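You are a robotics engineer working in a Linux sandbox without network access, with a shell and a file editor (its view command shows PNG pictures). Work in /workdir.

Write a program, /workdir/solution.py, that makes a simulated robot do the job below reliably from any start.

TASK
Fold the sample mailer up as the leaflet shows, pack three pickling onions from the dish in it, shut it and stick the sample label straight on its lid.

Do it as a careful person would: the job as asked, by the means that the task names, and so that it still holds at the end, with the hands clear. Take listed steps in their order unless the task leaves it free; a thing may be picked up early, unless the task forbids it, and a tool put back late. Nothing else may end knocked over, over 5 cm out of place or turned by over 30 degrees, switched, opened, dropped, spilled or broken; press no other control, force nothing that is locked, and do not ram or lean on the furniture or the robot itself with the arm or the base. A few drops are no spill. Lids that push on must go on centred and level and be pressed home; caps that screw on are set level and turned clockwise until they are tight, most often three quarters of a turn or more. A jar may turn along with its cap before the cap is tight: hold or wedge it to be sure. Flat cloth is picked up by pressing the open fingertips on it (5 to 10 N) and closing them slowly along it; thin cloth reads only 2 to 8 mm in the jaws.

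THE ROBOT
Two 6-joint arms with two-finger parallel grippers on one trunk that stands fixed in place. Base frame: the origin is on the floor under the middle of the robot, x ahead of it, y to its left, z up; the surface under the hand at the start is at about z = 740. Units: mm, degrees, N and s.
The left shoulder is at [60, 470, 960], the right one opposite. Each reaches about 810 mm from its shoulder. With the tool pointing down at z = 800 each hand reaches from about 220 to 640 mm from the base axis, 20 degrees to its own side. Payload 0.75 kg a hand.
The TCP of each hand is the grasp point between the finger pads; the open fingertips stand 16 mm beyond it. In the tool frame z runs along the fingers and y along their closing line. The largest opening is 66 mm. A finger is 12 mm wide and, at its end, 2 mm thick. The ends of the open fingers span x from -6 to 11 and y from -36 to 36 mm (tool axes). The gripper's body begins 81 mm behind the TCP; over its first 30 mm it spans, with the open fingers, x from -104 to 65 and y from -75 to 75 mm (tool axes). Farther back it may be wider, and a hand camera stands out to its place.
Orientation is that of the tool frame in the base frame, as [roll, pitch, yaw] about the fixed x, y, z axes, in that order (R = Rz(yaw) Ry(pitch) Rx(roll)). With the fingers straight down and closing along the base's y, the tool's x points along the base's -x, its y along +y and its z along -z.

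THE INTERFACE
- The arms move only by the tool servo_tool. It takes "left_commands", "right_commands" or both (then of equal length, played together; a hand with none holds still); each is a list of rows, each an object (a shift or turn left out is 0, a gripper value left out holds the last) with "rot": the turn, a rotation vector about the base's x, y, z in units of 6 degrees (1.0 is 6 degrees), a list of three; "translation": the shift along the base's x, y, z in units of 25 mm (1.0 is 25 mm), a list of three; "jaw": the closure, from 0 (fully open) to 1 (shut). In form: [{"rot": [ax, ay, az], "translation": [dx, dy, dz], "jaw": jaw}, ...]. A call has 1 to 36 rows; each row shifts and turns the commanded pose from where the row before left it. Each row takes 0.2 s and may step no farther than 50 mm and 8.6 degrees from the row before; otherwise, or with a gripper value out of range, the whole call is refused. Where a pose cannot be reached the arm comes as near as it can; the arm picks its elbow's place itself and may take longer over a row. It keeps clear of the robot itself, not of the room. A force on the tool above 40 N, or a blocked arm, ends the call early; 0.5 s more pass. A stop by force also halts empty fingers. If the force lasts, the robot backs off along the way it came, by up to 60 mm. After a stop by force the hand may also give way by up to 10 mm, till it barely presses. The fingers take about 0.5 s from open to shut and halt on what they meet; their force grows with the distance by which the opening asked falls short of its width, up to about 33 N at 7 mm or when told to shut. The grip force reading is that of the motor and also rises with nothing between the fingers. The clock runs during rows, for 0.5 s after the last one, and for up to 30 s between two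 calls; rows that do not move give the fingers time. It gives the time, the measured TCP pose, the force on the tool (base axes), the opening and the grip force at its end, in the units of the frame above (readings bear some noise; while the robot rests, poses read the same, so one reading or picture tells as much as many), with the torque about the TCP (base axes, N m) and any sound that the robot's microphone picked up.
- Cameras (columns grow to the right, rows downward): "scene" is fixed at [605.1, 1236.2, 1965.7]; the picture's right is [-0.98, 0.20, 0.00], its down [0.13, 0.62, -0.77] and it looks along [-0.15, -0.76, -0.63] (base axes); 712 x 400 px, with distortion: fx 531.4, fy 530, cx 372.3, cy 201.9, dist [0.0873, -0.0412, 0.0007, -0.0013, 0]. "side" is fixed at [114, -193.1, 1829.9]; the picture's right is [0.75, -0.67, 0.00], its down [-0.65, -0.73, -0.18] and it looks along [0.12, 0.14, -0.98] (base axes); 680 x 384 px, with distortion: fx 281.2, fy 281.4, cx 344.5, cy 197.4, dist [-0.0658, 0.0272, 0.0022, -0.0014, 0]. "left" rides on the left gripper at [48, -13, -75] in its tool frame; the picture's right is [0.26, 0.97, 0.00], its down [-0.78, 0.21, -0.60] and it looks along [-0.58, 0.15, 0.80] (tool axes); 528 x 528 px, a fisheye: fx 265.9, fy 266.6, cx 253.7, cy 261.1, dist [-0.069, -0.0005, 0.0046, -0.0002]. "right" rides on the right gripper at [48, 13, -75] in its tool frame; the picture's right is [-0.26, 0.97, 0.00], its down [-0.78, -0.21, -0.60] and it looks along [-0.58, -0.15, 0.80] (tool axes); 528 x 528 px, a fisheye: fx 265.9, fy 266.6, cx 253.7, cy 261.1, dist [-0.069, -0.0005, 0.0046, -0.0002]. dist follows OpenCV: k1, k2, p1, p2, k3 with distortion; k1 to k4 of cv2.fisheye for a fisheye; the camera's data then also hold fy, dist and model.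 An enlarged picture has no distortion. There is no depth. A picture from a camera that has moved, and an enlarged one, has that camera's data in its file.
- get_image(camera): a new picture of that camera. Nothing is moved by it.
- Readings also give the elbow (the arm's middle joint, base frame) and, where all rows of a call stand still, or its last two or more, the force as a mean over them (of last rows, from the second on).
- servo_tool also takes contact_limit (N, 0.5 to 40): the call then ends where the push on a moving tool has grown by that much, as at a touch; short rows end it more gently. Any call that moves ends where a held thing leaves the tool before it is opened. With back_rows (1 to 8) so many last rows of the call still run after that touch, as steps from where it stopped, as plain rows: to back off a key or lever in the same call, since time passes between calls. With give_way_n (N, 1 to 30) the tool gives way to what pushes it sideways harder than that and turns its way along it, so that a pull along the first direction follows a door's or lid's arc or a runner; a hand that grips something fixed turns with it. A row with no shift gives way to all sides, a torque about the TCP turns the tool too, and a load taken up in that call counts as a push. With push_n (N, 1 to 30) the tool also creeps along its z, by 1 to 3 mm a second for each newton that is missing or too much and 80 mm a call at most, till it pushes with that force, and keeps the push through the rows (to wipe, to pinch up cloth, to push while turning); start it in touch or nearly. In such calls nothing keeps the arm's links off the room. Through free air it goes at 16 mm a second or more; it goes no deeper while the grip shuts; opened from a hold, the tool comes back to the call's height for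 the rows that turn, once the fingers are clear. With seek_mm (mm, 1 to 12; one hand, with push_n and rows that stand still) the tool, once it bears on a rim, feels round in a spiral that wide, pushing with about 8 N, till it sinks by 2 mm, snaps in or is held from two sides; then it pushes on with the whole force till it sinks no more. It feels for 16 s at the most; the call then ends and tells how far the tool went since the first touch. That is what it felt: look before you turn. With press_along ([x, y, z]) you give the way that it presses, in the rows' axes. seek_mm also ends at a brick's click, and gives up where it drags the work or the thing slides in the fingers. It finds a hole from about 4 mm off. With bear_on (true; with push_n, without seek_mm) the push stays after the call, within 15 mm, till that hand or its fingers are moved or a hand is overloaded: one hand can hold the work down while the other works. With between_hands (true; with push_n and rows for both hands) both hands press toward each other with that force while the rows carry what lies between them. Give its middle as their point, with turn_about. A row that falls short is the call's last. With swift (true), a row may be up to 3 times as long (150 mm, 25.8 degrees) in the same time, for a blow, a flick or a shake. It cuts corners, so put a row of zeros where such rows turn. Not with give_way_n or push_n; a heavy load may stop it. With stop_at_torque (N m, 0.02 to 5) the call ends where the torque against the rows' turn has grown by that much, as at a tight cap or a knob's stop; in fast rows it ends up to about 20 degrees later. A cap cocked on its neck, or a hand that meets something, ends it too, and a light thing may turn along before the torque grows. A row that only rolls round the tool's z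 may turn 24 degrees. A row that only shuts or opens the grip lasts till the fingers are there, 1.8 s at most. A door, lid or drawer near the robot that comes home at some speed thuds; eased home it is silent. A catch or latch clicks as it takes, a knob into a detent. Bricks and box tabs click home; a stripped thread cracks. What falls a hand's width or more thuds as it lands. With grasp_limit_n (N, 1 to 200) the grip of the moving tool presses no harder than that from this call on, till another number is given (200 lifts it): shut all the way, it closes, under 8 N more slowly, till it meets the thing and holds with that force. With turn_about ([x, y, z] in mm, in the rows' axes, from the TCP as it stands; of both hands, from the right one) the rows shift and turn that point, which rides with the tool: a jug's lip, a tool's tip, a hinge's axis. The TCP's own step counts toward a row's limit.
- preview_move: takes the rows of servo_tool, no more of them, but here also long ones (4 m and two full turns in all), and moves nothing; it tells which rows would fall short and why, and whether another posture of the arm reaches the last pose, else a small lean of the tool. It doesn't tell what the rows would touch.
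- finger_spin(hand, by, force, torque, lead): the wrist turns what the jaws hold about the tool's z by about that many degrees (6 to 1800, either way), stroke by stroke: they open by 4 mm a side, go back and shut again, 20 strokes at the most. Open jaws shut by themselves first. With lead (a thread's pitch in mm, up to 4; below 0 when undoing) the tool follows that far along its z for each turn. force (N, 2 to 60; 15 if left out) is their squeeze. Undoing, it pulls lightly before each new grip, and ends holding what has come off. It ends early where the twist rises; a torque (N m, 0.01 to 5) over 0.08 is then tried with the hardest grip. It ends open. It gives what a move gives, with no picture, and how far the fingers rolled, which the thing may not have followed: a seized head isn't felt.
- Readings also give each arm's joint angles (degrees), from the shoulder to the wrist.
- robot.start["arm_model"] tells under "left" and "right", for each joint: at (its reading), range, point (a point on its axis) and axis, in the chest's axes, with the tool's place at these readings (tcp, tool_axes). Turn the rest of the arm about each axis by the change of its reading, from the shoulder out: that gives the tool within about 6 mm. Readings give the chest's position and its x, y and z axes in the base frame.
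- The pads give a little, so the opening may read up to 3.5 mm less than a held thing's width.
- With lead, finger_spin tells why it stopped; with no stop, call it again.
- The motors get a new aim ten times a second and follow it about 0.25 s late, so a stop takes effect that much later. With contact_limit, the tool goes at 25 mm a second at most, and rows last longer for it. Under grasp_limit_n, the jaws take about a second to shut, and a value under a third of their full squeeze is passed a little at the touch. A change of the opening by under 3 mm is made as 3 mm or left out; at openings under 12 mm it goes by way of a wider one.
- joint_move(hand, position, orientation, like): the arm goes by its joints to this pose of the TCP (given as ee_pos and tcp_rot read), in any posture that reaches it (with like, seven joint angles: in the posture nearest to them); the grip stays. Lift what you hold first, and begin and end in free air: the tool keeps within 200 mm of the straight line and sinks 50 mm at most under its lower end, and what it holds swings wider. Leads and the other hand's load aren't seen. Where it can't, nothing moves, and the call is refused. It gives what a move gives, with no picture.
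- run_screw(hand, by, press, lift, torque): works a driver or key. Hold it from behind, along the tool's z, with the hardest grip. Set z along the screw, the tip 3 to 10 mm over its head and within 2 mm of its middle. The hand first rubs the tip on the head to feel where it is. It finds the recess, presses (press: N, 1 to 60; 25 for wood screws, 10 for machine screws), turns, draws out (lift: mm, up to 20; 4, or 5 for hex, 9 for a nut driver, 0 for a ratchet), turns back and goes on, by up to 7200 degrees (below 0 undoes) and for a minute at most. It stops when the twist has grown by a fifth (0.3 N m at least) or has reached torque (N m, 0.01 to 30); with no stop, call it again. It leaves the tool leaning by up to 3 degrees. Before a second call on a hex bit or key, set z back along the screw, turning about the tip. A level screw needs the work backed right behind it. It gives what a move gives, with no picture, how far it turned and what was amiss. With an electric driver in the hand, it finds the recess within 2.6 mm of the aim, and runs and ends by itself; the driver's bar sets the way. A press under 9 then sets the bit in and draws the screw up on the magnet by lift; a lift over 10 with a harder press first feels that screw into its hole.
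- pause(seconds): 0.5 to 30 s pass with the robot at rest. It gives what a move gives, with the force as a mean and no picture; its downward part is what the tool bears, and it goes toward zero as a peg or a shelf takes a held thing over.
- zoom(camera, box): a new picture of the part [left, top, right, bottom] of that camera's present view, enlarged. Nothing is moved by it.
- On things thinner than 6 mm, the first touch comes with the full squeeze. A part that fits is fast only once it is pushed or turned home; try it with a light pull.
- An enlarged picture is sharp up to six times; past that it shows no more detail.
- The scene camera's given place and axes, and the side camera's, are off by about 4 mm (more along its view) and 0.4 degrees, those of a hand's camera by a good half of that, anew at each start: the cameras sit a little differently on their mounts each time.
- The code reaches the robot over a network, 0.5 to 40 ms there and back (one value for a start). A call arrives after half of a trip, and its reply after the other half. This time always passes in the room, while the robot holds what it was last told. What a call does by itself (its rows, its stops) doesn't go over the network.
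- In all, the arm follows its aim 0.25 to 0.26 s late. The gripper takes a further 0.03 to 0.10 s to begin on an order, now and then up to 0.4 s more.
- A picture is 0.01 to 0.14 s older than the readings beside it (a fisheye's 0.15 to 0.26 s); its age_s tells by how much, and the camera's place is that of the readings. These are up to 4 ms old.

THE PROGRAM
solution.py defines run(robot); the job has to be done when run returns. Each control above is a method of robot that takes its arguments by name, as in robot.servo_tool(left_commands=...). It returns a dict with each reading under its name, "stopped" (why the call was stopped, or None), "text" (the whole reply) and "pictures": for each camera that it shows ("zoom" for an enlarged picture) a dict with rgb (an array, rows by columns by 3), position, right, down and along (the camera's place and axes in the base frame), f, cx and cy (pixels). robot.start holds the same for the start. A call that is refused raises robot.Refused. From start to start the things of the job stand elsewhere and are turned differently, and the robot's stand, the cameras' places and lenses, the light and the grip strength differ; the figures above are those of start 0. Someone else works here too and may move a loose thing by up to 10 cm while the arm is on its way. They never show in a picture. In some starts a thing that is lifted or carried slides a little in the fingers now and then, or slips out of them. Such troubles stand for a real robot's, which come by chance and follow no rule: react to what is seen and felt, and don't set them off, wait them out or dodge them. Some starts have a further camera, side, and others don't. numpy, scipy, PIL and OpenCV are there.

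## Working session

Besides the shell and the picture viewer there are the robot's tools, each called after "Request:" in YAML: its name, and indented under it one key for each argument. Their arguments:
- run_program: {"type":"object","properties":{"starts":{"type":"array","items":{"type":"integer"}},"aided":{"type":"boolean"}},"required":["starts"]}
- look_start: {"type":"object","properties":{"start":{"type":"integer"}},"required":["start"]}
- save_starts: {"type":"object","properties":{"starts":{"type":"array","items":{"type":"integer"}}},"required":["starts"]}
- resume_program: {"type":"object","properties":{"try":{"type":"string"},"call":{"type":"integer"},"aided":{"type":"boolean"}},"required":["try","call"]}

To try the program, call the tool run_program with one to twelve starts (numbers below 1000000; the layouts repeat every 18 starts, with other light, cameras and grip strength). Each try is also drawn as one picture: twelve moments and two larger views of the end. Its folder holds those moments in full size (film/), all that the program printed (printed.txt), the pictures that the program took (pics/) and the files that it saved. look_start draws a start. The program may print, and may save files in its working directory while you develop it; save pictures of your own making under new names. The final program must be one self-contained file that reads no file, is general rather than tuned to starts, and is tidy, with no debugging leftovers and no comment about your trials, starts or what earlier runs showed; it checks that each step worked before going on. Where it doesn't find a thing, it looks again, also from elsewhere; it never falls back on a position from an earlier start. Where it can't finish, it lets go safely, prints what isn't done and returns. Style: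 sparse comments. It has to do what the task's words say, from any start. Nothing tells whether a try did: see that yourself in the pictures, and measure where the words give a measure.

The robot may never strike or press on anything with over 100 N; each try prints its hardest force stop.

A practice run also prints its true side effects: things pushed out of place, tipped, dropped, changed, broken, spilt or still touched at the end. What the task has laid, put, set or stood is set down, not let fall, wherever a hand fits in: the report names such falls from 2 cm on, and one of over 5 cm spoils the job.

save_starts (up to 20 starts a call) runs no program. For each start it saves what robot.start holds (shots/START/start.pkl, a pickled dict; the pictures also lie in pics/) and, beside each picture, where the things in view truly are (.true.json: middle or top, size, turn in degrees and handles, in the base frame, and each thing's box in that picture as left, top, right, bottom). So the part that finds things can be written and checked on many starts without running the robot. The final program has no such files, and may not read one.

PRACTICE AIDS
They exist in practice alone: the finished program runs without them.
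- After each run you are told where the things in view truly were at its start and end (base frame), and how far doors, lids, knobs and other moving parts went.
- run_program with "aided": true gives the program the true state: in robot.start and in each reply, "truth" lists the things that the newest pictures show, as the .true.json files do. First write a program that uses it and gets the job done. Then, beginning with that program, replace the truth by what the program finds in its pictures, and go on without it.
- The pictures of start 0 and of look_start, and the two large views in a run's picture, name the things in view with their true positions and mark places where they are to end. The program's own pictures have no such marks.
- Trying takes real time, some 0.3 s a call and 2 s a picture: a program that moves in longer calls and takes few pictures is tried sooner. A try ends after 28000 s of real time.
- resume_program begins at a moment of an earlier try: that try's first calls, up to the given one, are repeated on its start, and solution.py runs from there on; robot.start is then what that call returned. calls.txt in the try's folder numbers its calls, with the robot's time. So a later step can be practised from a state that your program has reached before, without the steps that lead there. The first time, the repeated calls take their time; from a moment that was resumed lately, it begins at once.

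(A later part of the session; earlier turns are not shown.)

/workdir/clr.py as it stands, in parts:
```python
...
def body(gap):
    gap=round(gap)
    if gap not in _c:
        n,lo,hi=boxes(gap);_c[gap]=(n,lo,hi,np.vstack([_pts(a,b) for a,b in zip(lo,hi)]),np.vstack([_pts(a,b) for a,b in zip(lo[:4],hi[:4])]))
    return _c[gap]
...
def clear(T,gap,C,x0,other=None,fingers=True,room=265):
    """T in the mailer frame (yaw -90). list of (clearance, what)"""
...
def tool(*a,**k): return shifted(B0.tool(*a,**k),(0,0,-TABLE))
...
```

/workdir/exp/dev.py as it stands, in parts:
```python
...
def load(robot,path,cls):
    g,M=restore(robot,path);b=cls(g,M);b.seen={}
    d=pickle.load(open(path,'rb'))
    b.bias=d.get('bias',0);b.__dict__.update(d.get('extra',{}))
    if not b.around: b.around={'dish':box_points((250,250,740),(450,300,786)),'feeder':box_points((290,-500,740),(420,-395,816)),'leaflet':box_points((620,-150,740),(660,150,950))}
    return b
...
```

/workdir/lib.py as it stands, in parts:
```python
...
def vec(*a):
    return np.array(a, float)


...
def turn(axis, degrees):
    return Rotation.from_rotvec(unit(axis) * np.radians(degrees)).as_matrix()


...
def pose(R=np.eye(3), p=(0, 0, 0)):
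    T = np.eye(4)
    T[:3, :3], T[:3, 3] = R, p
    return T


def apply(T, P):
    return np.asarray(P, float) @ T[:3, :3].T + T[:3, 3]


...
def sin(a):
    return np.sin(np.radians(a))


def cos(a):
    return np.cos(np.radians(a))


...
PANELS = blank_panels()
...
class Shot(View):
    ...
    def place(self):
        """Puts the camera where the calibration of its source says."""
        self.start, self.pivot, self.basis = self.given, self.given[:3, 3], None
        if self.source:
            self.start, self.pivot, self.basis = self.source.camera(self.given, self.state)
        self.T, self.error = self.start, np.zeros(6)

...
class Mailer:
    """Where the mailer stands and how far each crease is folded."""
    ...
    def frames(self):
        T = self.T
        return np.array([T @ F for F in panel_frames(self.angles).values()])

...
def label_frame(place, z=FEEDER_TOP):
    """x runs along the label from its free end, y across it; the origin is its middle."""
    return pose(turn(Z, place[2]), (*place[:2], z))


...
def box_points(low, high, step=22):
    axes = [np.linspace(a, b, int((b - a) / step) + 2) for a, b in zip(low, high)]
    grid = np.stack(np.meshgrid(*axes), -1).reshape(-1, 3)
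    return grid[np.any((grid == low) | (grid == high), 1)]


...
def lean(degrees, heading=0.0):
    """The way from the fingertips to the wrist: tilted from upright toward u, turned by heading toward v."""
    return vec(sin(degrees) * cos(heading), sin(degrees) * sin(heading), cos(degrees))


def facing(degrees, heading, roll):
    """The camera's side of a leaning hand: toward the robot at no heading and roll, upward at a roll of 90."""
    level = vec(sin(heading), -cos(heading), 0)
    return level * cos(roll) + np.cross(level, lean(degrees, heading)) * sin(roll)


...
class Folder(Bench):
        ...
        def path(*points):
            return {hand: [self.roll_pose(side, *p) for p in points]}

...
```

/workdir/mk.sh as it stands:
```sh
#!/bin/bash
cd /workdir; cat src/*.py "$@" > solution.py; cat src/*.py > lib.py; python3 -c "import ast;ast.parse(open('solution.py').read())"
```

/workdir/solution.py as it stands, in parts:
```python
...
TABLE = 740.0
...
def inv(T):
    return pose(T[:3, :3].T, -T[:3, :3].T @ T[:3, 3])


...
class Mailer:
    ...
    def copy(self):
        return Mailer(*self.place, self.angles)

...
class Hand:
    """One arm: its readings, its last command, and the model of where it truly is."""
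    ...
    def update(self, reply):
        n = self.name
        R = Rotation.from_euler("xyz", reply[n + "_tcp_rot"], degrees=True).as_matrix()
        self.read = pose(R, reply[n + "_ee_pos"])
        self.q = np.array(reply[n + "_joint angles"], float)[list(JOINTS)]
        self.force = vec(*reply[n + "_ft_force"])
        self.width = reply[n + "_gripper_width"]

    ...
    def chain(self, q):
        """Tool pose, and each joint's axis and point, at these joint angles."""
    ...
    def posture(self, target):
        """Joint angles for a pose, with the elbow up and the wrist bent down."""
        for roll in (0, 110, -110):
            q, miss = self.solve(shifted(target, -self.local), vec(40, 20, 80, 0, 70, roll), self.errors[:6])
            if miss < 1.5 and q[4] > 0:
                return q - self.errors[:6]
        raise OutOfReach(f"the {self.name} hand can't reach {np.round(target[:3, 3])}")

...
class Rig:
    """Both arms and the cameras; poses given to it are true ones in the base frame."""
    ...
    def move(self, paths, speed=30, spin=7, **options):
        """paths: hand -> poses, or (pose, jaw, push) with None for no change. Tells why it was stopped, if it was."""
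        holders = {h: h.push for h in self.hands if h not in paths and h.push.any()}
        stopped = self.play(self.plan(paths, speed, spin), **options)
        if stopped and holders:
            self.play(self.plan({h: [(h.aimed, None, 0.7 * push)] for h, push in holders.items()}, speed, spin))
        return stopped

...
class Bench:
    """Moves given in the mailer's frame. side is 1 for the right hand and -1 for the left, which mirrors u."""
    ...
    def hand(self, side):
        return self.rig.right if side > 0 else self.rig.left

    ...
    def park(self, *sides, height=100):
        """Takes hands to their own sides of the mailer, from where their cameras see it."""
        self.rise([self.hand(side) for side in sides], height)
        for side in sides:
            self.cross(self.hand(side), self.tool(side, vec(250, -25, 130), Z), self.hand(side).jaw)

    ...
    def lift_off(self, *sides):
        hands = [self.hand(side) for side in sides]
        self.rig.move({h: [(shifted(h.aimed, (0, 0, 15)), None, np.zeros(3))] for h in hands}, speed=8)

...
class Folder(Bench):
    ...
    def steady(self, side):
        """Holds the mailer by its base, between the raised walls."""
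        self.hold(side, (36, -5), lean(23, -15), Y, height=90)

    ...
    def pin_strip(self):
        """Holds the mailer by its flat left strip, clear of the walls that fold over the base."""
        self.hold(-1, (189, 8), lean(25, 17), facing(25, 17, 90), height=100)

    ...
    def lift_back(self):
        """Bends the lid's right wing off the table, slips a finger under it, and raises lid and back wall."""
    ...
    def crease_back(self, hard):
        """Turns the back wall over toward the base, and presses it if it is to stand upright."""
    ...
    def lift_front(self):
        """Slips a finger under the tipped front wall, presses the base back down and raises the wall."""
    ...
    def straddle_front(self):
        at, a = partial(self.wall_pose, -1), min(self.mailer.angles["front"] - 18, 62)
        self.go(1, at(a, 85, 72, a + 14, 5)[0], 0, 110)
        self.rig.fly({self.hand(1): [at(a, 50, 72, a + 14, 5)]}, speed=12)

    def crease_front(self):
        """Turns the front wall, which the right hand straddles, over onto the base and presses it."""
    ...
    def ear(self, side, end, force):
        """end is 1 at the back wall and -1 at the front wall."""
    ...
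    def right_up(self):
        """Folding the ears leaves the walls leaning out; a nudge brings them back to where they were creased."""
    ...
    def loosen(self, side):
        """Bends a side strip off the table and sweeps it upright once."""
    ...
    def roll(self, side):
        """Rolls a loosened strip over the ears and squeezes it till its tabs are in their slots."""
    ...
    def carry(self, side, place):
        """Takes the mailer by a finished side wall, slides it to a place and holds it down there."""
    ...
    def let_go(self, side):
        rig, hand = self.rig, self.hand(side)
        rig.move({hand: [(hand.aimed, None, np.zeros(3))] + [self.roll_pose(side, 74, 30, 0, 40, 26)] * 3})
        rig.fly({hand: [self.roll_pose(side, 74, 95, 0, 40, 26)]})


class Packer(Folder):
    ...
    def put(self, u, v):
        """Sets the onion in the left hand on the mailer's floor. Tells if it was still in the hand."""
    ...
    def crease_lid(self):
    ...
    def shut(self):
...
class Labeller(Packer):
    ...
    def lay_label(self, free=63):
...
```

```bash
cd /workdir; cat > /tmp/lay.py <<'E'
import json,glob,numpy as np
for s in range(18):
    T={}
    for f in glob.glob(f'shots/{s}/pics/*.true.json'):
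        for t in json.load(open(f))['things']:
            if 'now' in t: continue
            T[(t['name'],tuple(t['centre'][:2]) if 'onion' in t['name'] else 0)]=t
    print(s,'side' if glob.glob(f'shots/{s}/pics/*side*') else '    ',' | '.join(f"{k[0].split()[-1][:5]} {t['centre'][0]:.0f},{t['centre'][1]:.0f},{t.get('yaw',0):.0f}" for k,t in sorted(T.items()) if 'onion' not in k[0]))
for k,t in T.items(): print(k,t)
E
python3 /tmp/lay.py
```

```text
  File "/tmp/lay.py", line 8, in <module>
    print(s,'side' if glob.glob(f'shots/{s}/pics/*side*') else '    ',' | '.join(f"{k[0].split()[-1][:5]} {t['centre'][0]:.0f},{t['centre'][1]:.0f},{t.get('yaw',0):.0f}" for k,t in sorted(T.items()) if 'onion' not in k[0]))
                                                                      ~~~~~~~~~~^^^^^^^^^^^^^^^^^^^^^^^^^^^^^^^^^^^^^^^^^^^^^^^^^^^^^^^^^^^^^^^^^^^^^^^^^^^^^^^^^^^^^^^^^^^^^^^^^^^^^^^^^^^^^^^^^^^^^^^^^^^^^^^^^^^^^^^^^^^^^^
  File "/tmp/lay.py", line 8, in <genexpr>
    print(s,'side' if glob.glob(f'shots/{s}/pics/*side*') else '    ',' | '.join(f"{k[0].split()[-1][:5]} {t['centre'][0]:.0f},{t['centre'][1]:.0f},{t.get('yaw',0):.0f}" for k,t in sorted(T.items()) if 'onion' not in k[0]))
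                                                                                                           ~^^^^^^^^^^
KeyError: 'centre'
```

View /workdir/start0/pics/000_side.png

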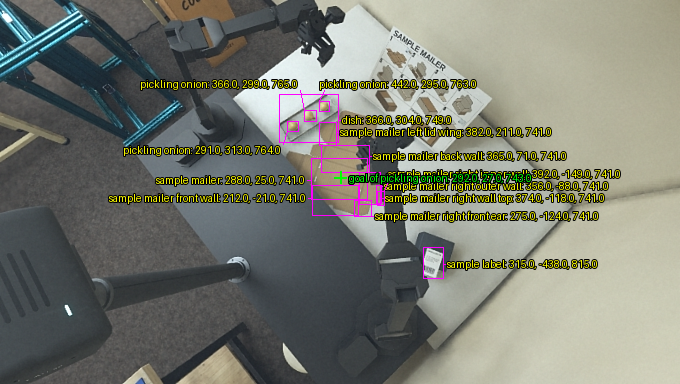

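```bash
cd /workdir; cat > lay.py <<'E'
import json,glob,numpy as np
def layout(s):
    T={}
    for f in glob.glob(f'/workdir/shots/{s}/pics/*.true.json'):
        for t in json.load(open(f))['things']:
            if 'now' in t or 'centre' not in t: continue
            T[(t['name'],tuple(t['centre'][:2]) if 'onion' in t['name'] else 0)]=t
    return T
if __name__=='__main__':
  for s in range(18):
    T=layout(s)
    print(s,'side' if glob.glob(f'shots/{s}/pics/*side*') else '    ',' | '.join(f"{k[0].split()[-1][:5]} {t['centre'][0]:.0f},{t['centre'][1]:.0f},{t.get('yaw',0):.0f}" for k,t in sorted(T.items()) if 'onion' not in k[0]))
  for k,t in T.items(): print(k,{a:b for a,b in t.items() if a not in('name','box')})
E
python3 lay.py
```

```text
0 side dish 366,304,-97 | label 315,-438,-63 | maile 288,25,-59
1 side label 302,-378,-74 | maile 336,-58,-59
2 side label 334,-396,-107 | maile 288,27,-80
3 side dish 416,331,42 | label 290,-420,-82 | maile 292,-5,-128
4 side dish 335,335,164 | label 316,-431,-84 | maile 253,-23,-101
5 side dish 358,293,-112 | label 278,-434,-52 | maile 247,21,-97
6 side label 310,-417,-89 | maile 257,-26,-119
7 side dish 348,277,-90 | label 338,-425,-69 | maile 338,-23,-60
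8 side label 301,-395,-112 | maile 237,3,-97
9 side label 395,-406,-113 | maile 274,-52,-61
10 side dish 365,380,-84 | label 277,-361,-92 | maile 266,9,-54
11 side dish 366,304,-105 | label 257,-368,-108 | maile 288,25,-72
12 side label 273,-409,-108 | maile 316,-47,-95
13 side dish 346,265,-86 | label 254,-446,-94 | maile 324,-72,-81
14 side dish 323,356,-93 | label 322,-322,-87 | maile 330,52,-119
15 side dish 334,322,-97 | label 319,-430,-53 | maile 329,24,-114
16 side dish 375,277,99 | label 319,-439,-66 | maile 251,-28,-77
17 side dish 345,337,30 | label 311,-379,-124 | maile 231,23,-91
('sample mailer', 0) {'centre': [231.0, 23.0, 741.0], 'size': [196.0, 113.0, 3.0], 'yaw': -91.0, 'tilt': 0, 'foot_top_z': [740.0, 743.0]}
('pickling onion', (349.0, 339.0)) {'centre': [349.0, 339.0, 765.0], 'size': [48.0, 41.0, 41.0], 'yaw': 30.0, 'tilt': 0, 'foot_top_z': [744.0, 785.0]}
('pickling onion', (308.0, 403.0)) {'centre': [308.0, 403.0, 763.0], 'size': [38.0, 42.0, 38.0], 'yaw': 30.0, 'tilt': 0, 'foot_top_z': [744.0, 782.0]}
('pickling onion', (383.0, 271.0)) {'centre': [383.0, 271.0, 764.0], 'size': [40.0, 42.0, 40.0], 'yaw': 30.0, 'tilt': 0, 'foot_top_z': [744.0, 784.0]}
('sample label', 0) {'centre': [311.0, -379.0, 815.0], 'size': [60.0, 90.0, 0.0], 'yaw': -124.0, 'tilt': 0, 'foot_top_z': [814.0, 816.0]}
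('dish', 0) {'centre': [345.0, 337.0, 749.0], 'size': [95.0, 245.0, 18.0], 'yaw': 30.0, 'tilt': 0, 'foot_top_z': [740.0, 758.0]}
```

```bash
cd /workdir; cat > plan_all.py <<'E'
import sys,numpy as np,cv2,lay
from lib import *
def scene(s):
    T=lay.layout(s);on=np.array([t['centre'] for k,t in T.items() if 'onion' in k[0]]);m=T[('sample mailer',0)];l=T[('sample label',0)]
    return on,Mailer(*m['centre'][:2],m['yaw']),vec(*l['centre'][:2],l['yaw']+90)
def draw(s,extra=()):
    on,M,l=scene(s);k=0.28
    im=np.full((int(620*k),int(1100*k),3),255,np.uint8)
    px=lambda P:np.rint(np.c_[(550-np.asarray(P)[:,1])*k,(700-np.asarray(P)[:,0])*k]).astype(np.int32)
    def blank(M,c):
        for F,p in zip(M.frames(),PANELS.values()): cv2.polylines(im,[px(apply(F,np.c_[p[3],np.zeros(len(p[3]))]))],True,c,1,cv2.LINE_AA)
    cv2.line(im,*map(tuple,px([(175,550),(175,-550)])),(0,0,0));cv2.line(im,*map(tuple,px([(605,200),(605,-200)])),(0,0,0))
    c=on.mean(0);d=np.linalg.svd(on[:,:2]-c[:2])[2][0];n=vec(-d[1],d[0])
    cv2.polylines(im,[px([c[:2]+a*122*d+b*47*n for a,b in((1,1),(1,-1),(-1,-1),(-1,1))])],True,(200,0,0),1,cv2.LINE_AA)
    for p in px(on): cv2.circle(im,tuple(p),6,(0,160,200),-1)
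    L=label_frame(l);cv2.fillPoly(im,[px(apply(L,[(38.6+a*60,b*60,0) for a,b in((1,1),(1,-1),(-1,-1),(-1,1))]))],(90,90,90))
    cv2.polylines(im,[px(apply(L,[(a*45,b*30,0) for a,b in((1,1),(1,-1),(-1,-1),(-1,1))]))],True,(0,0,255))
    blank(M,(170,170,170))
    for m,c in extra: blank(m,c)
    cv2.putText(im,str(s),(5,15),0,.5,(0,0,0));return im
if __name__=='__main__':
    ims=[draw(s,[(Mailer(295,-30,-90),(0,150,0))]) for s in range(18)]
    cv2.imwrite('v/a.png',np.vstack([np.hstack(ims[i:i+5]+[ims[0]*0]*(5-len(ims[i:i+5]))) for i in range(0,18,5)]))
E
./mk.sh; python3 plan_all.py
```

```text
(no output)
```

View /workdir/v/a.png

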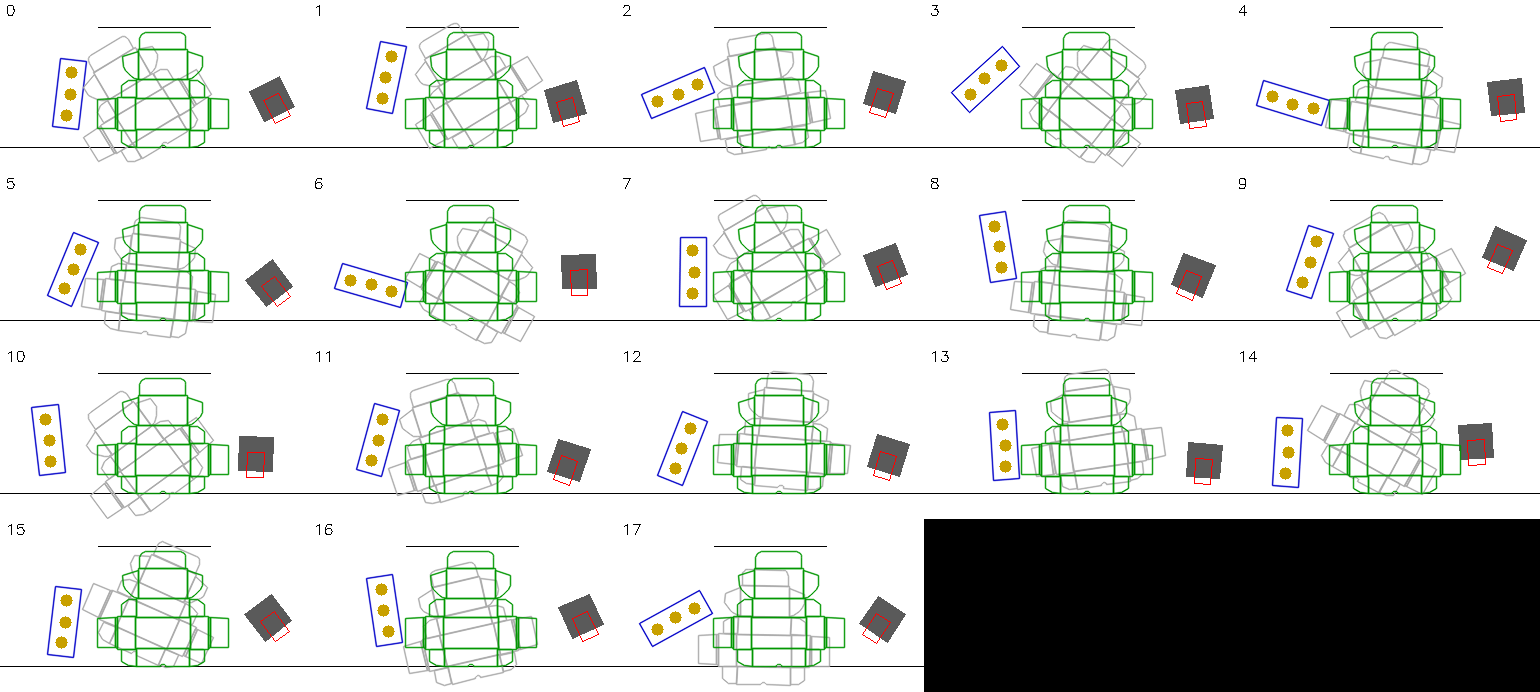

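```bash
cd /workdir; cat clr.py | head -60
cat > env.py <<'E'
"""kinematic envelope and reach of each stage, from scratch"""
import sys,os,pickle,traceback,numpy as np,clr
import solution as S
from solution import *
START=pickle.load(open('/workdir/shots/7/start.pkl','rb'))
class Rob:
    start=START
    def get_image(self,**k): return {'truth':[]}
PTS=[];NOTE={};B=[]
SYNC=dict(wingR=12,innerL=30,innerR=30,tilt=17)
def play(self,rows,**o):
    b=B[0];n=len(next(iter(rows.values())))
    for h,p in rows.items():
        Q=np.array([h.goal]+[r[0] for r in p])
        NOTE['q6']=min(NOTE.get('q6',99),np.abs(Q[:,4]).min());NOTE['step']=min(NOTE.get('step',0),-np.abs(np.diff(Q,axis=0)).max())
    for k in sorted(set(list(range(0,n,2))+[n-1])):
        for h,p in rows.items():
            h.goal,h.jaw,h.push=p[k];h.q=h.goal.copy();h.read=h.chain(h.q)[0];h.width=66*(1-h.jaw)
            A=apply(h.T,np.vstack(clr.body(h.width)[3:5]))
            NOTE['plat']=min(NOTE.get('plat',99),np.maximum(A[:,0]-178,np.maximum(A[:,2]-850,805-A[:,2])).min())
            if ENV: PTS.append(apply(inv(b.mailer.T),A[A[:,2]<TABLE+90]))
def look(b,**k):
    b.mailer.angles.update({n:v for n,v in SYNC.items() if n in k and b.mailer.angles[n]<v});return 0
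S.Bench.look=look;S.Rig.play=play;S.Rig.wait=lambda *a:None;S.Hand.learn_lag=lambda *a:None
S.Bench.touch=lambda self,goals,force,gap=6:(self.rig.move({h:[T] for h,T in goals.items()}),[0]*len(goals))[1]
S.Bench.check=lambda *a,**k:None
for n in('log','snap','rep','where','keep'): setattr(S,n,lambda *a,**k:None)
ENV=False
def bench(place,angles,cls=Labeller):
    g=Rig(Rob());b=cls(g,Mailer(*place,angles));B[:]=[b]
    for s in(1,-1):
        h=b.hand(s);h.goal=h.q=h.posture(b.tool(s,vec(250,-25,130),Z));h.read=h.chain(h.q)[0]
    PTS.clear();NOTE.clear();return b
W=dict(back=85,front=85,wingR=12);E_=dict(W,frontearL=84,frontearR=84,backearL=84,backearR=84)
SL=dict(E_,outerL=90,topL=81,innerL=99);TR=dict(SL,outerR=90,topR=81,innerR=99);FL=dict(TR,wingL=90,wingR=90,tuck=80);SH=dict(FL,lid=90,back=90,tuck=90)
def s_back(b): b.lift_back();b.pin_strip();b.crease_back(False);b.lift_off(-1)
def s_front(b): b.lift_front();b.crease_front();b.straddle_front();b.crease_front();b.lift_off(-1);b.pin_strip();b.crease_back(True);b.lift_off(-1);b.park(-1,1)
def s_earL(b): b.steady(1);b.ear(-1,-1,3);b.ear(-1,1,3);b.lift_off(1);b.park(-1,1)
def s_earR(b): b.steady(-1);b.ear(1,-1,3);b.ear(1,1,3);b.right_up();b.lift_off(-1);b.park(1,-1)
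def s_sideL(b): b.steady(1);b.loosen(-1);b.roll(-1);b.lift_off(1);b.park(1,-1)
def s_sideR(b): b.carry(-1,b.mailer.place);b.loosen(1);b.roll(1);b.let_go(-1);b.park(1,-1)
def s_put(b):
    for p in((-45,16),(45,16),(0,-5)): b.hand(-1).width=40;b.put(*p)
def s_lid(b): b.crease_lid();b.park(1,-1)
def s_shut(b): b.shut();b.park(1,-1)
def s_lay(b): b.lay_label()
STAGES=dict(back=(s_back,{}),front=(s_front,dict(back=62,wingR=12)),earL=(s_earL,W),earR=(s_earR,dict(W,frontearL=84,backearL=84)),sideL=(s_sideL,E_),sideR=(s_sideR,SL),put=(s_put,TR),lid=(s_lid,TR),shut=(s_shut,FL),lay=(s_lay,SH))
def trial(name,place):
    f,a=STAGES[name];b=bench(place,a)
    try: f(b)
    except Failed as e:
        tb=[t.name for t in traceback.extract_tb(sys.exc_info()[2])][2:]
        return 'X'+tb[0][:9]+('L' if 'left' in str(e) else 'R')
    return '%d/%d'%(NOTE['plat'],NOTE['q6'])
if __name__=='__main__':
  if sys.argv[1]=='env':
    ENV=True
    for name in sys.argv[2:] or STAGES:
        r=trial(name,(295 if name=='back' else 370,0,-90));P=np.vstack(PTS);print(name,r)
        for s in(-1,1):
            for hgt in(22,50,80):
                Q=P[(P[:,2]<hgt)&(s*P[:,0]>215)]
                if len(Q): print('   ',s,hgt,' '.join(f'{v}:{(s*Q[(Q[:,1]>=v)&(Q[:,1]<v+50),0]).max():.0f}' for v in range(-200,300,50) if ((Q[:,1]>=v)&(Q[:,1]<v+50)).any()))
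  else:
    for name in sys.argv[2:]:
        print(name)
        for x in((285,305) if name=='back' else eval(os.environ.get('XS','(350,375,400)'))):
            print(' ',x,' '.join(f'{y}:{trial(name,(x,y,-90)):12}' for y in eval(os.environ.get('YS','(-100,-70,-40,0,40,80)'))),flush=True)
E
./mk.sh exp/dev.py; time python3 env.py env
```

```text
from lib import *
np.set_printoptions(precision=1,suppress=True,linewidth=200)
BODY={'rail':((-25,-77,-112),(25,77,-82)),'cam':((40,-25,-100),(65,25,-75)),'lump':((-104,-27,-150),(-30,27,-105)),'wrist':((-35,-35,-235),(35,35,-112))}
def boxes(gap):
    B=dict(BODY)
    for k,z in enumerate(range(6,-80,-11)):
        d=16-z+5;hx=min(29,7+d*.27)
        for s in (1,-1):
            a,b=gap/2+d*.06,gap/2+2+d*.38
            B[f'f{k}{"+-"[s<0]}']=((2-hx,min(s*a,s*b),z-11),(2+hx,max(s*a,s*b),z))
    return list(B),np.array([b[0] for b in B.values()],float),np.array([b[1] for b in B.values()],float)
def _pts(lo,hi,step=14):
    g=np.stack(np.meshgrid(*[np.linspace(a,b,max(2,int((b-a)/step)+1)) for a,b in zip(lo,hi)],indexing='ij'),-1).reshape(-1,3)
    return g[np.any((g==lo)|(g==hi),1)]
_c={}
def body(gap):
    gap=round(gap)
    if gap not in _c:
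        n,lo,hi=boxes(gap);_c[gap]=(n,lo,hi,np.vstack([_pts(a,b) for a,b in zip(lo,hi)]),np.vstack([_pts(a,b) for a,b in zip(lo[:4],hi[:4])]))
    return _c[gap]
G=np.mgrid[-240:240:12,-125:295:12,0:1].reshape(3,-1).T.astype(float)
PP={n:np.vstack([G[in_outline(n,G)],EDGE_AT[EDGE_PANEL==k][::2]]) for k,n in enumerate(PANELS)}
def cloud(states,skip=()):
    P=[];N=[]
    for a in states:
        a={k+s if k+s in PANELS else k:v for k,v in a.items() for s in 'LR'}
        for n,F in panel_frames(a).items():
            if n in skip: continue
            p=apply(F,PP[n]);p=p[p[:,2]>4]
            P.append(p);N+= [n]*len(p)
    return np.vstack(P),N
def dist(T,gap,P,first=0,last=99):
    n,lo,hi,_,_=body(gap)
    if not len(P): return 999,'',0
    q=apply(inv(T),P)[:,None];d=np.maximum(lo[first:last]-q,q-hi[first:last]);d=np.linalg.norm(np.maximum(d,0),axis=2)+np.minimum(d.max(2),0)
    i,j=np.unravel_index(d.argmin(),d.shape);return d[i,j],n[first+j],i
def clear(T,gap,C,x0,other=None,fingers=True,room=265):
    """T in the mailer frame (yaw -90). list of (clearance, what)"""
    A=apply(T,body(gap)[3]);Bd=apply(T,body(gap)[4]);out=[]
    d,p,i=dist(T,gap,C[0],0,99 if fingers else 4)
    if len(C[0]): out.append((d-1.5,p+'-'+C[1][i]))
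    out.append((np.maximum(A[:,1]+x0-175,np.maximum(A[:,2]-110,65-A[:,2])).min(),'platform'))
    out.append((Bd[:,2].min()-3,'table'))
    out.append((np.maximum(room-A[:,0],A[:,2]-78).min(),'feeder'))
    out.append((np.maximum(A[:,0]+275,A[:,2]-48).min(),'onions'))
    if other: out.append((dist(other[0],other[1],A)[0]-10,'hands'))
    return sorted(out)
class _R: left=right=None
B0=Bench(_R(),Mailer(0,0,0))
def tool(*a,**k): return shifted(B0.tool(*a,**k),(0,0,-TABLE))
def cam(tilt,heading,roll):
    """camera side: roll 0 = toward the robot when heading is 0, 90 = up/inward"""
    b=lean(tilt,heading);h=vec(sin(heading),-cos(heading),0);return h*cos(roll)+np.cross(h,b)*sin(roll)
def show(c,n=3): return ' '.join(f'{w}:{d:.0f}' for d,w in c[:n])
def search(f,x,lo,hi,n=500,seed=0):
    r=np.random.default_rng(seed);x=np.array(x,float);lo=np.array(lo,float);hi=np.array(hi,float);best=f(x)
    for k in range(n):
        y=np.clip(x+r.normal(size=len(x))*(hi-lo)*(0.3 if k<n/3 else 0.05)*(r.random(len(x))<.6),lo,hi);v=f(y)
        if v>best: best,x=v,y
    return x,best
back 16/16
    -1 50 -50:238 0:234
    -1 80 -50:260 0:338 50:327
    1 22 150:266 200:266
    1 50 150:292 200:292
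    1 80 100:272 150:299 200:292 250:259
front 12/16
    -1 50 -50:238 0:234
    -1 80 -50:260 0:338 50:327
    1 22 -150:235 -100:255 -50:242 0:234
    1 50 -150:290 -100:290 -50:266 0:257
    1 80 -200:244 -150:290 -100:290 -50:276 0:269 100:254
earL 19/20
    -1 50 -150:255 -100:270 -50:273 0:270 50:273
    -1 80 -150:287 -100:290 -50:296 0:296 50:290 100:234
earR 19/20
    1 50 -150:255 -100:270 -50:273 0:270 50:273
    1 80 -150:287 -100:290 -50:296 0:296 50:290 100:234
sideL 64/16
    -1 22 -50:253 0:253
    -1 50 -50:265 0:265
    -1 80 -50:318 0:318
sideR 76/16
    1 22 -50:253 0:253
    1 50 -50:265 0:265
    1 80 -50:318 0:318
put 62/54
lid 99/50
    -1 80 0:251 50:266
shut 41/24
lay 9/49
real	0m4.502s
user	0m4.512s
sys	0m0.116s
```

```bash
cd /workdir; (python3 env.py reach back front earL earR sideL > /tmp/r1.txt &  python3 env.py reach sideR put lid shut lay > /tmp/r2.txt; wait); cat /tmp/r1.txt /tmp/r2.txt
```

```text
back
  285 -100:Xlift_backL  -70:6/9          -40:6/12         0:6/16         40:6/20         80:6/24        
  305 -100:Xlift_backL  -70:26/11        -40:26/13        0:26/17        40:26/20        80:Xlift_backR 
front
  350 -100:-1/28        -70:-4/23        -40:-2/19        0:0/15         40:Xlift_fronL  80:Xlift_fronL 
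  375 -100:Xlift_fronL  -70:22/25        -40:20/21        0:18/17        40:Xlift_fronL  80:Xlift_fronL 
  400 -100:Xlift_fronL  -70:48/27        -40:47/23        0:45/19        40:44/15        80:Xlift_fronL 
earL
  350 -100:XsteadyR     -70:2/13         -40:2/16         0:2/21         40:2/25         80:2/29        
  375 -100:24/10        -70:24/13        -40:24/16        0:24/20        40:24/24        80:24/28       
  400 -100:49/12        -70:49/14        -40:49/16        0:49/20        40:49/24        80:49/27       
earR
  350 -100:2/14         -70:2/17         -40:2/20         0:2/21         40:2/16         80:2/12        
  375 -100:24/15        -70:24/18        -40:24/20        0:24/20        40:24/16        80:24/12       
  400 -100:49/17        -70:49/19        -40:49/21        0:49/20        40:49/16        80:49/13       
sideL
  350 -100:XsteadyR     -70:44/18        -40:44/18        0:44/15        40:44/12        80:44/9        
  375 -100:69/20        -70:69/21        -40:69/20        0:69/17        40:69/14        80:69/10       
  400 -100:80/23        -70:85/24        -40:94/22        0:94/19        40:94/16        80:83/12       
sideR
  350 -100:62/7         -70:62/9         -40:62/11        0:62/15        40:62/18        80:62/22       
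  375 -100:77/9         -70:77/11        -40:77/14        0:77/17        40:77/20        80:77/24       
  400 -100:94/11        -70:94/13        -40:94/15        0:94/19        40:94/22        80:94/26       
put
  350 -100:XputL        -70:60/60        -40:60/58        0:60/53        40:60/47        80:60/41       
  375 -100:XputL        -70:XputL        -40:62/59        0:62/54        40:62/48        80:63/42       
  400 -100:XputL        -70:XputL        -40:76/61        0:76/56        40:76/49        80:76/44       
lid
  350 -100:93/42        -70:93/44        -40:93/46        0:96/49        40:Xcrease_liR  80:Xcrease_liR 
  375 -100:99/44        -70:99/46        -40:99/48        0:99/50        40:Xcrease_liR  80:Xcrease_liR 
  400 -100:99/47        -70:99/48        -40:99/50        0:Xcrease_liR  40:Xcrease_liR  80:Xcrease_liR 
shut
  350 -100:28/15        -70:28/18        -40:28/21        0:28/25        40:28/29        80:XshutR      
  375 -100:43/14        -70:43/17        -40:43/20        0:43/24        40:XshutR       80:XshutR      
  400 -100:59/13        -70:59/16        -40:59/19        0:XshutR       40:XshutR       80:XshutR      
lay
  350 -100:-2/43        -70:-2/46        -40:-2/46        0:-2/47        40:-2/49        80:-2/51       
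  375 -100:10/42        -70:10/44        -40:10/47        0:10/50        40:10/51        80:10/53       
  400 -100:25/40        -70:25/43        -40:25/46        0:25/51        40:25/53        80:25/55       
```

```bash
cd /workdir; cat > /tmp/t.py <<'E'
import sys;sys.path.insert(0,'/workdir')
from env import *
for place in((375,40,-90),(380,30,-86),(380,30,-94),(380,-75,-86),(380,-75,-94)):
    f,a=STAGES['front'];b=bench(place,a)
    try: f(b);print(place,'ok')
    except Failed as e: print(place,e,[(t.name,t.line[:50]) for t in traceback.extract_tb(sys.exc_info()[2])][2:5])
b=bench((380,0,-90),dict(back=62))
for y in(-70,0,40):
  b.mailer.place[1]=y
  for roll in(-90,-75,-60,-40):
    print(y,roll,end=' ')
    for a in (71,40):
      try: print(b.hand(-1).posture(b.tool(-1, vec(55, 50.5 + 130 * cos(a), 1.5 + 130 * sin(a)), lean(40, -50), facing(40, -50, roll))),end=' ')
      except Failed: print('X',end=' ')
    print()
E
python3 /tmp/t.py
```

```text
(375, 40, -90) the left hand can't reach [397.  21. 757.] ([  45.   46.   87.   49.   31. -172.]) [('lift_front', 'self.pin_base(20)'), ('pin_base', 'self.hold(-1, (-28, 24), lean(34), Y, height=90, g'), ('hold', 'self.land({hand: T}, force, gap)')]
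(380, 30, -86) ok
(380, 30, -94) the left hand can't reach [401.   9. 757.] ([  45.   48.   82.   47.   35. -172.]) [('lift_front', 'self.pin_base(20)'), ('pin_base', 'self.hold(-1, (-28, 24), lean(34), Y, height=90, g'), ('hold', 'self.land({hand: T}, force, gap)')]
(380, -75, -86) ok
(380, -75, -94) ok
-70 -90 [ 52.2  37.9  77.6 -17.9  26.3  25.5] [ 47.4  48.8  65.1 -10.6  26.8  15.1] 
-70 -75 [ 52.2  37.9  77.6 -17.8  26.3  40.4] [ 47.4  48.7  65.2 -10.5  26.8  30. ] 
-70 -60 [ 52.1  37.9  77.7 -17.7  26.2  55.3] [ 47.3  48.7  65.3 -10.4  26.7  44.9] 
-70 -40 [ 52.1  37.8  77.9 -17.7  26.1  75.3] [ 47.2  48.6  65.4 -10.4  26.6  64.8] 
0 -90 [ 46.7  28.9  94.  -14.2  17.9  18.7] [41.9 39.6 83.  -4.  17.5  5.1] 
0 -75 [ 46.7  28.9  94.1 -14.1  17.8  33.5] [41.8 39.6 83.  -3.8 17.5 19.9] 
0 -60 [ 46.6  28.8  94.1 -14.   17.8  48.4] [41.7 39.6 83.1 -3.7 17.5 34.8] 
0 -40 [ 46.5  28.8  94.2 -13.9  17.6  68.2] [41.7 39.6 83.2 -3.5 17.3 54.6] 
40 -90 [ 43.   24.5 101.7  -8.   14.   10. ] [38.2 35.5 90.9  4.9 13.7 -6.1] 
40 -75 [ 42.9  24.5 101.7  -7.8  14.   24.7] [38.1 35.5 90.9  5.2 13.7  8.5] 
40 -60 [ 42.9  24.5 101.8  -7.6  13.9  39.5] [38.  35.5 91.   5.5 13.7 23.1] 
40 -40 [ 42.8  24.5 101.9  -7.4  13.8  59.2] [38.  35.5 91.   5.7 13.6 42.9] 
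```

```bash
cd /workdir; cat > /tmp/t.py <<'E'
import sys;sys.path.insert(0,'/workdir')
from env import *
b=bench((380,0,-90),dict(back=62))
for y in(-70,0,40):
  b.mailer.place[1]=y
  for c in(-0.3,0,0.3):
      print(y,c,end=' ')
      for args in (((-28,24,4), lean(34)),((36,-5,4),lean(23,-15))):
        try: print(b.hand(-1).posture(b.tool(-1, vec(*args[0]), args[1], vec(c,1,0))),end=' ')
        except Failed: print('X',end=' ')
      print()
E
python3 /tmp/t.py
```

```text
-70 -0.3 [  52.6   61.4   54.1   31.3   40.7 -161.1] [  55.4   49.    75.5   13.3   34.4 -148.9] 
-70 0 [  52.6   61.4   53.9   31.2   40.8 -147.1] [  55.4   49.    75.4   13.3   34.5 -133. ] 
-70 0.3 [  52.6   61.5   53.8   31.1   40.9 -133. ] [  55.5   49.1   75.2   13.2   34.6 -117.5] 
0 -0.3 X [  50.4   40.5   93.2   21.1   26.7 -161.6] 
0 0 [  47.8   50.7   76.4   42.4   33.8 -164.1] [  50.5   40.5   93.1   21.    26.8 -145.6] 
0 0.3 [  47.8   50.7   76.3   42.3   33.8 -150. ] [  50.5   40.5   93.    20.9   26.9 -130.1] 
40 -0.3 [ 44.6  46.3  86.   48.7  32.  171.9] [  47.    36.6  101.6   27.1   23.7 -170.9] 
40 0 X [  47.    36.6  101.5   27.    23.7 -154.9] 
40 0.3 [  44.6   46.3   85.8   48.5   32.  -159.9] [  47.1   36.6  101.4   26.9   23.8 -139.3] 
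```

```bash
cd /workdir; cat > /tmp/t.py <<'E'
import sys;sys.path.insert(0,'/workdir')
from plan_all import *
ST=dict(back=(295,((-65,65,242),),((-65,65,250),(100,300,305))),front=(380,((-65,65,242),),((-160,-40,297),(-50,150,280))),
 earL=(380,((-150,100,254),),((-65,65,245),)),earR=(380,((-65,65,242),),((-150,100,303),)),sideL=(380,((-65,65,260),),((-65,65,245),)),sideR=(380,((-65,65,150),),((-65,65,325),)))
print('  ',*[f'{k:11}' for k in ST])
for s in range(18):
    on,M,l=scene(s);c=on.mean(0);d=np.linalg.svd(on[:,:2]-c[:2])[2][0]
    D=apply(pose(turn(Z,np.degrees(np.arctan2(d[1],d[0]))),(*c[:2],0)),box_points((-122,-47,740),(122,47,758),8))
    F=apply(label_frame(l,0),box_points((-22,-60,740),(99,60,816),8))
    out=[]
    for k,(x,Lf,Rt) in ST.items():
        hi=min(D[(D[:,0]>x+a)&(D[:,0]<x+b),1].min(initial=500)-u for a,b,u in Lf);lo=max(F[(F[:,0]>x+a)&(F[:,0]<x+b),1].max(initial=-500)+u for a,b,u in Rt)
        out.append(f'{lo:4.0f} {hi:4.0f}{"!" if hi<lo else " "} ')
    print(f'{s:2}',*out)
E
python3 /tmp/t.py
```

```text
   back        front       earL        earR        sideL       sideR      
 0  -75   14    -60    4    -95  -12    -37    4    -95  -14    -15   96  
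 1  -39   -4     -9  -22!   -48  -41     10  -22!   -48  -40     32   70  
 2  -47   -5    -35  -41!   -87  -53    -29  -41!   -87  -59     -7   51  
 3 -100   84    -56   -9   -102  -44    -44   -9   -102  -27    -22   83  
 4  -56  -37    -72  -37   -116  -49    -58  -37   -116  -55    -36   55  
 5  -76   -1    -29  -37!   -81  -52    -23  -37!   -81  -55     -1   55  
 6  -50  -47    -59  -32   -110  -59    -52  -32   -110  -50    -30   60  
 7  -29  -13    -54  -14    -89  -26    -31  -14    -89  -32     -9   78  
 8  -66  -21    -34  -21    -92  -33    -28  -21    -92  -39    -12   71  
 9  -37   -9    -62  -37    -97  -61    -39  -37    -97  -55    -17   55  
10  -50   77     -3   84    -57   65      3   84    -57   66     23  176  
11  -54   14     -7   -9!   -80  -29     -1   -9!   -80  -27     -0   83  
12  -95   13    -48  -16   -116  -28    -42  -16   -116  -34    -36   76  
13 -135  -32    -88  -27   -145  -44    -82  -27   -145  -45    -65   65  
14   48   64     36   59    -12   47     46   59    -12   41     68  151  
15  -65   28    -43   18    -78    5    -20   18    -78    0      2  110  
16  -66  -28    -64  -20    -99  -40    -41  -20    -99  -38    -19   72  
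17  -58  -20    -20  -34!   -72  -46    -14  -34!   -72  -52      8   58  
```

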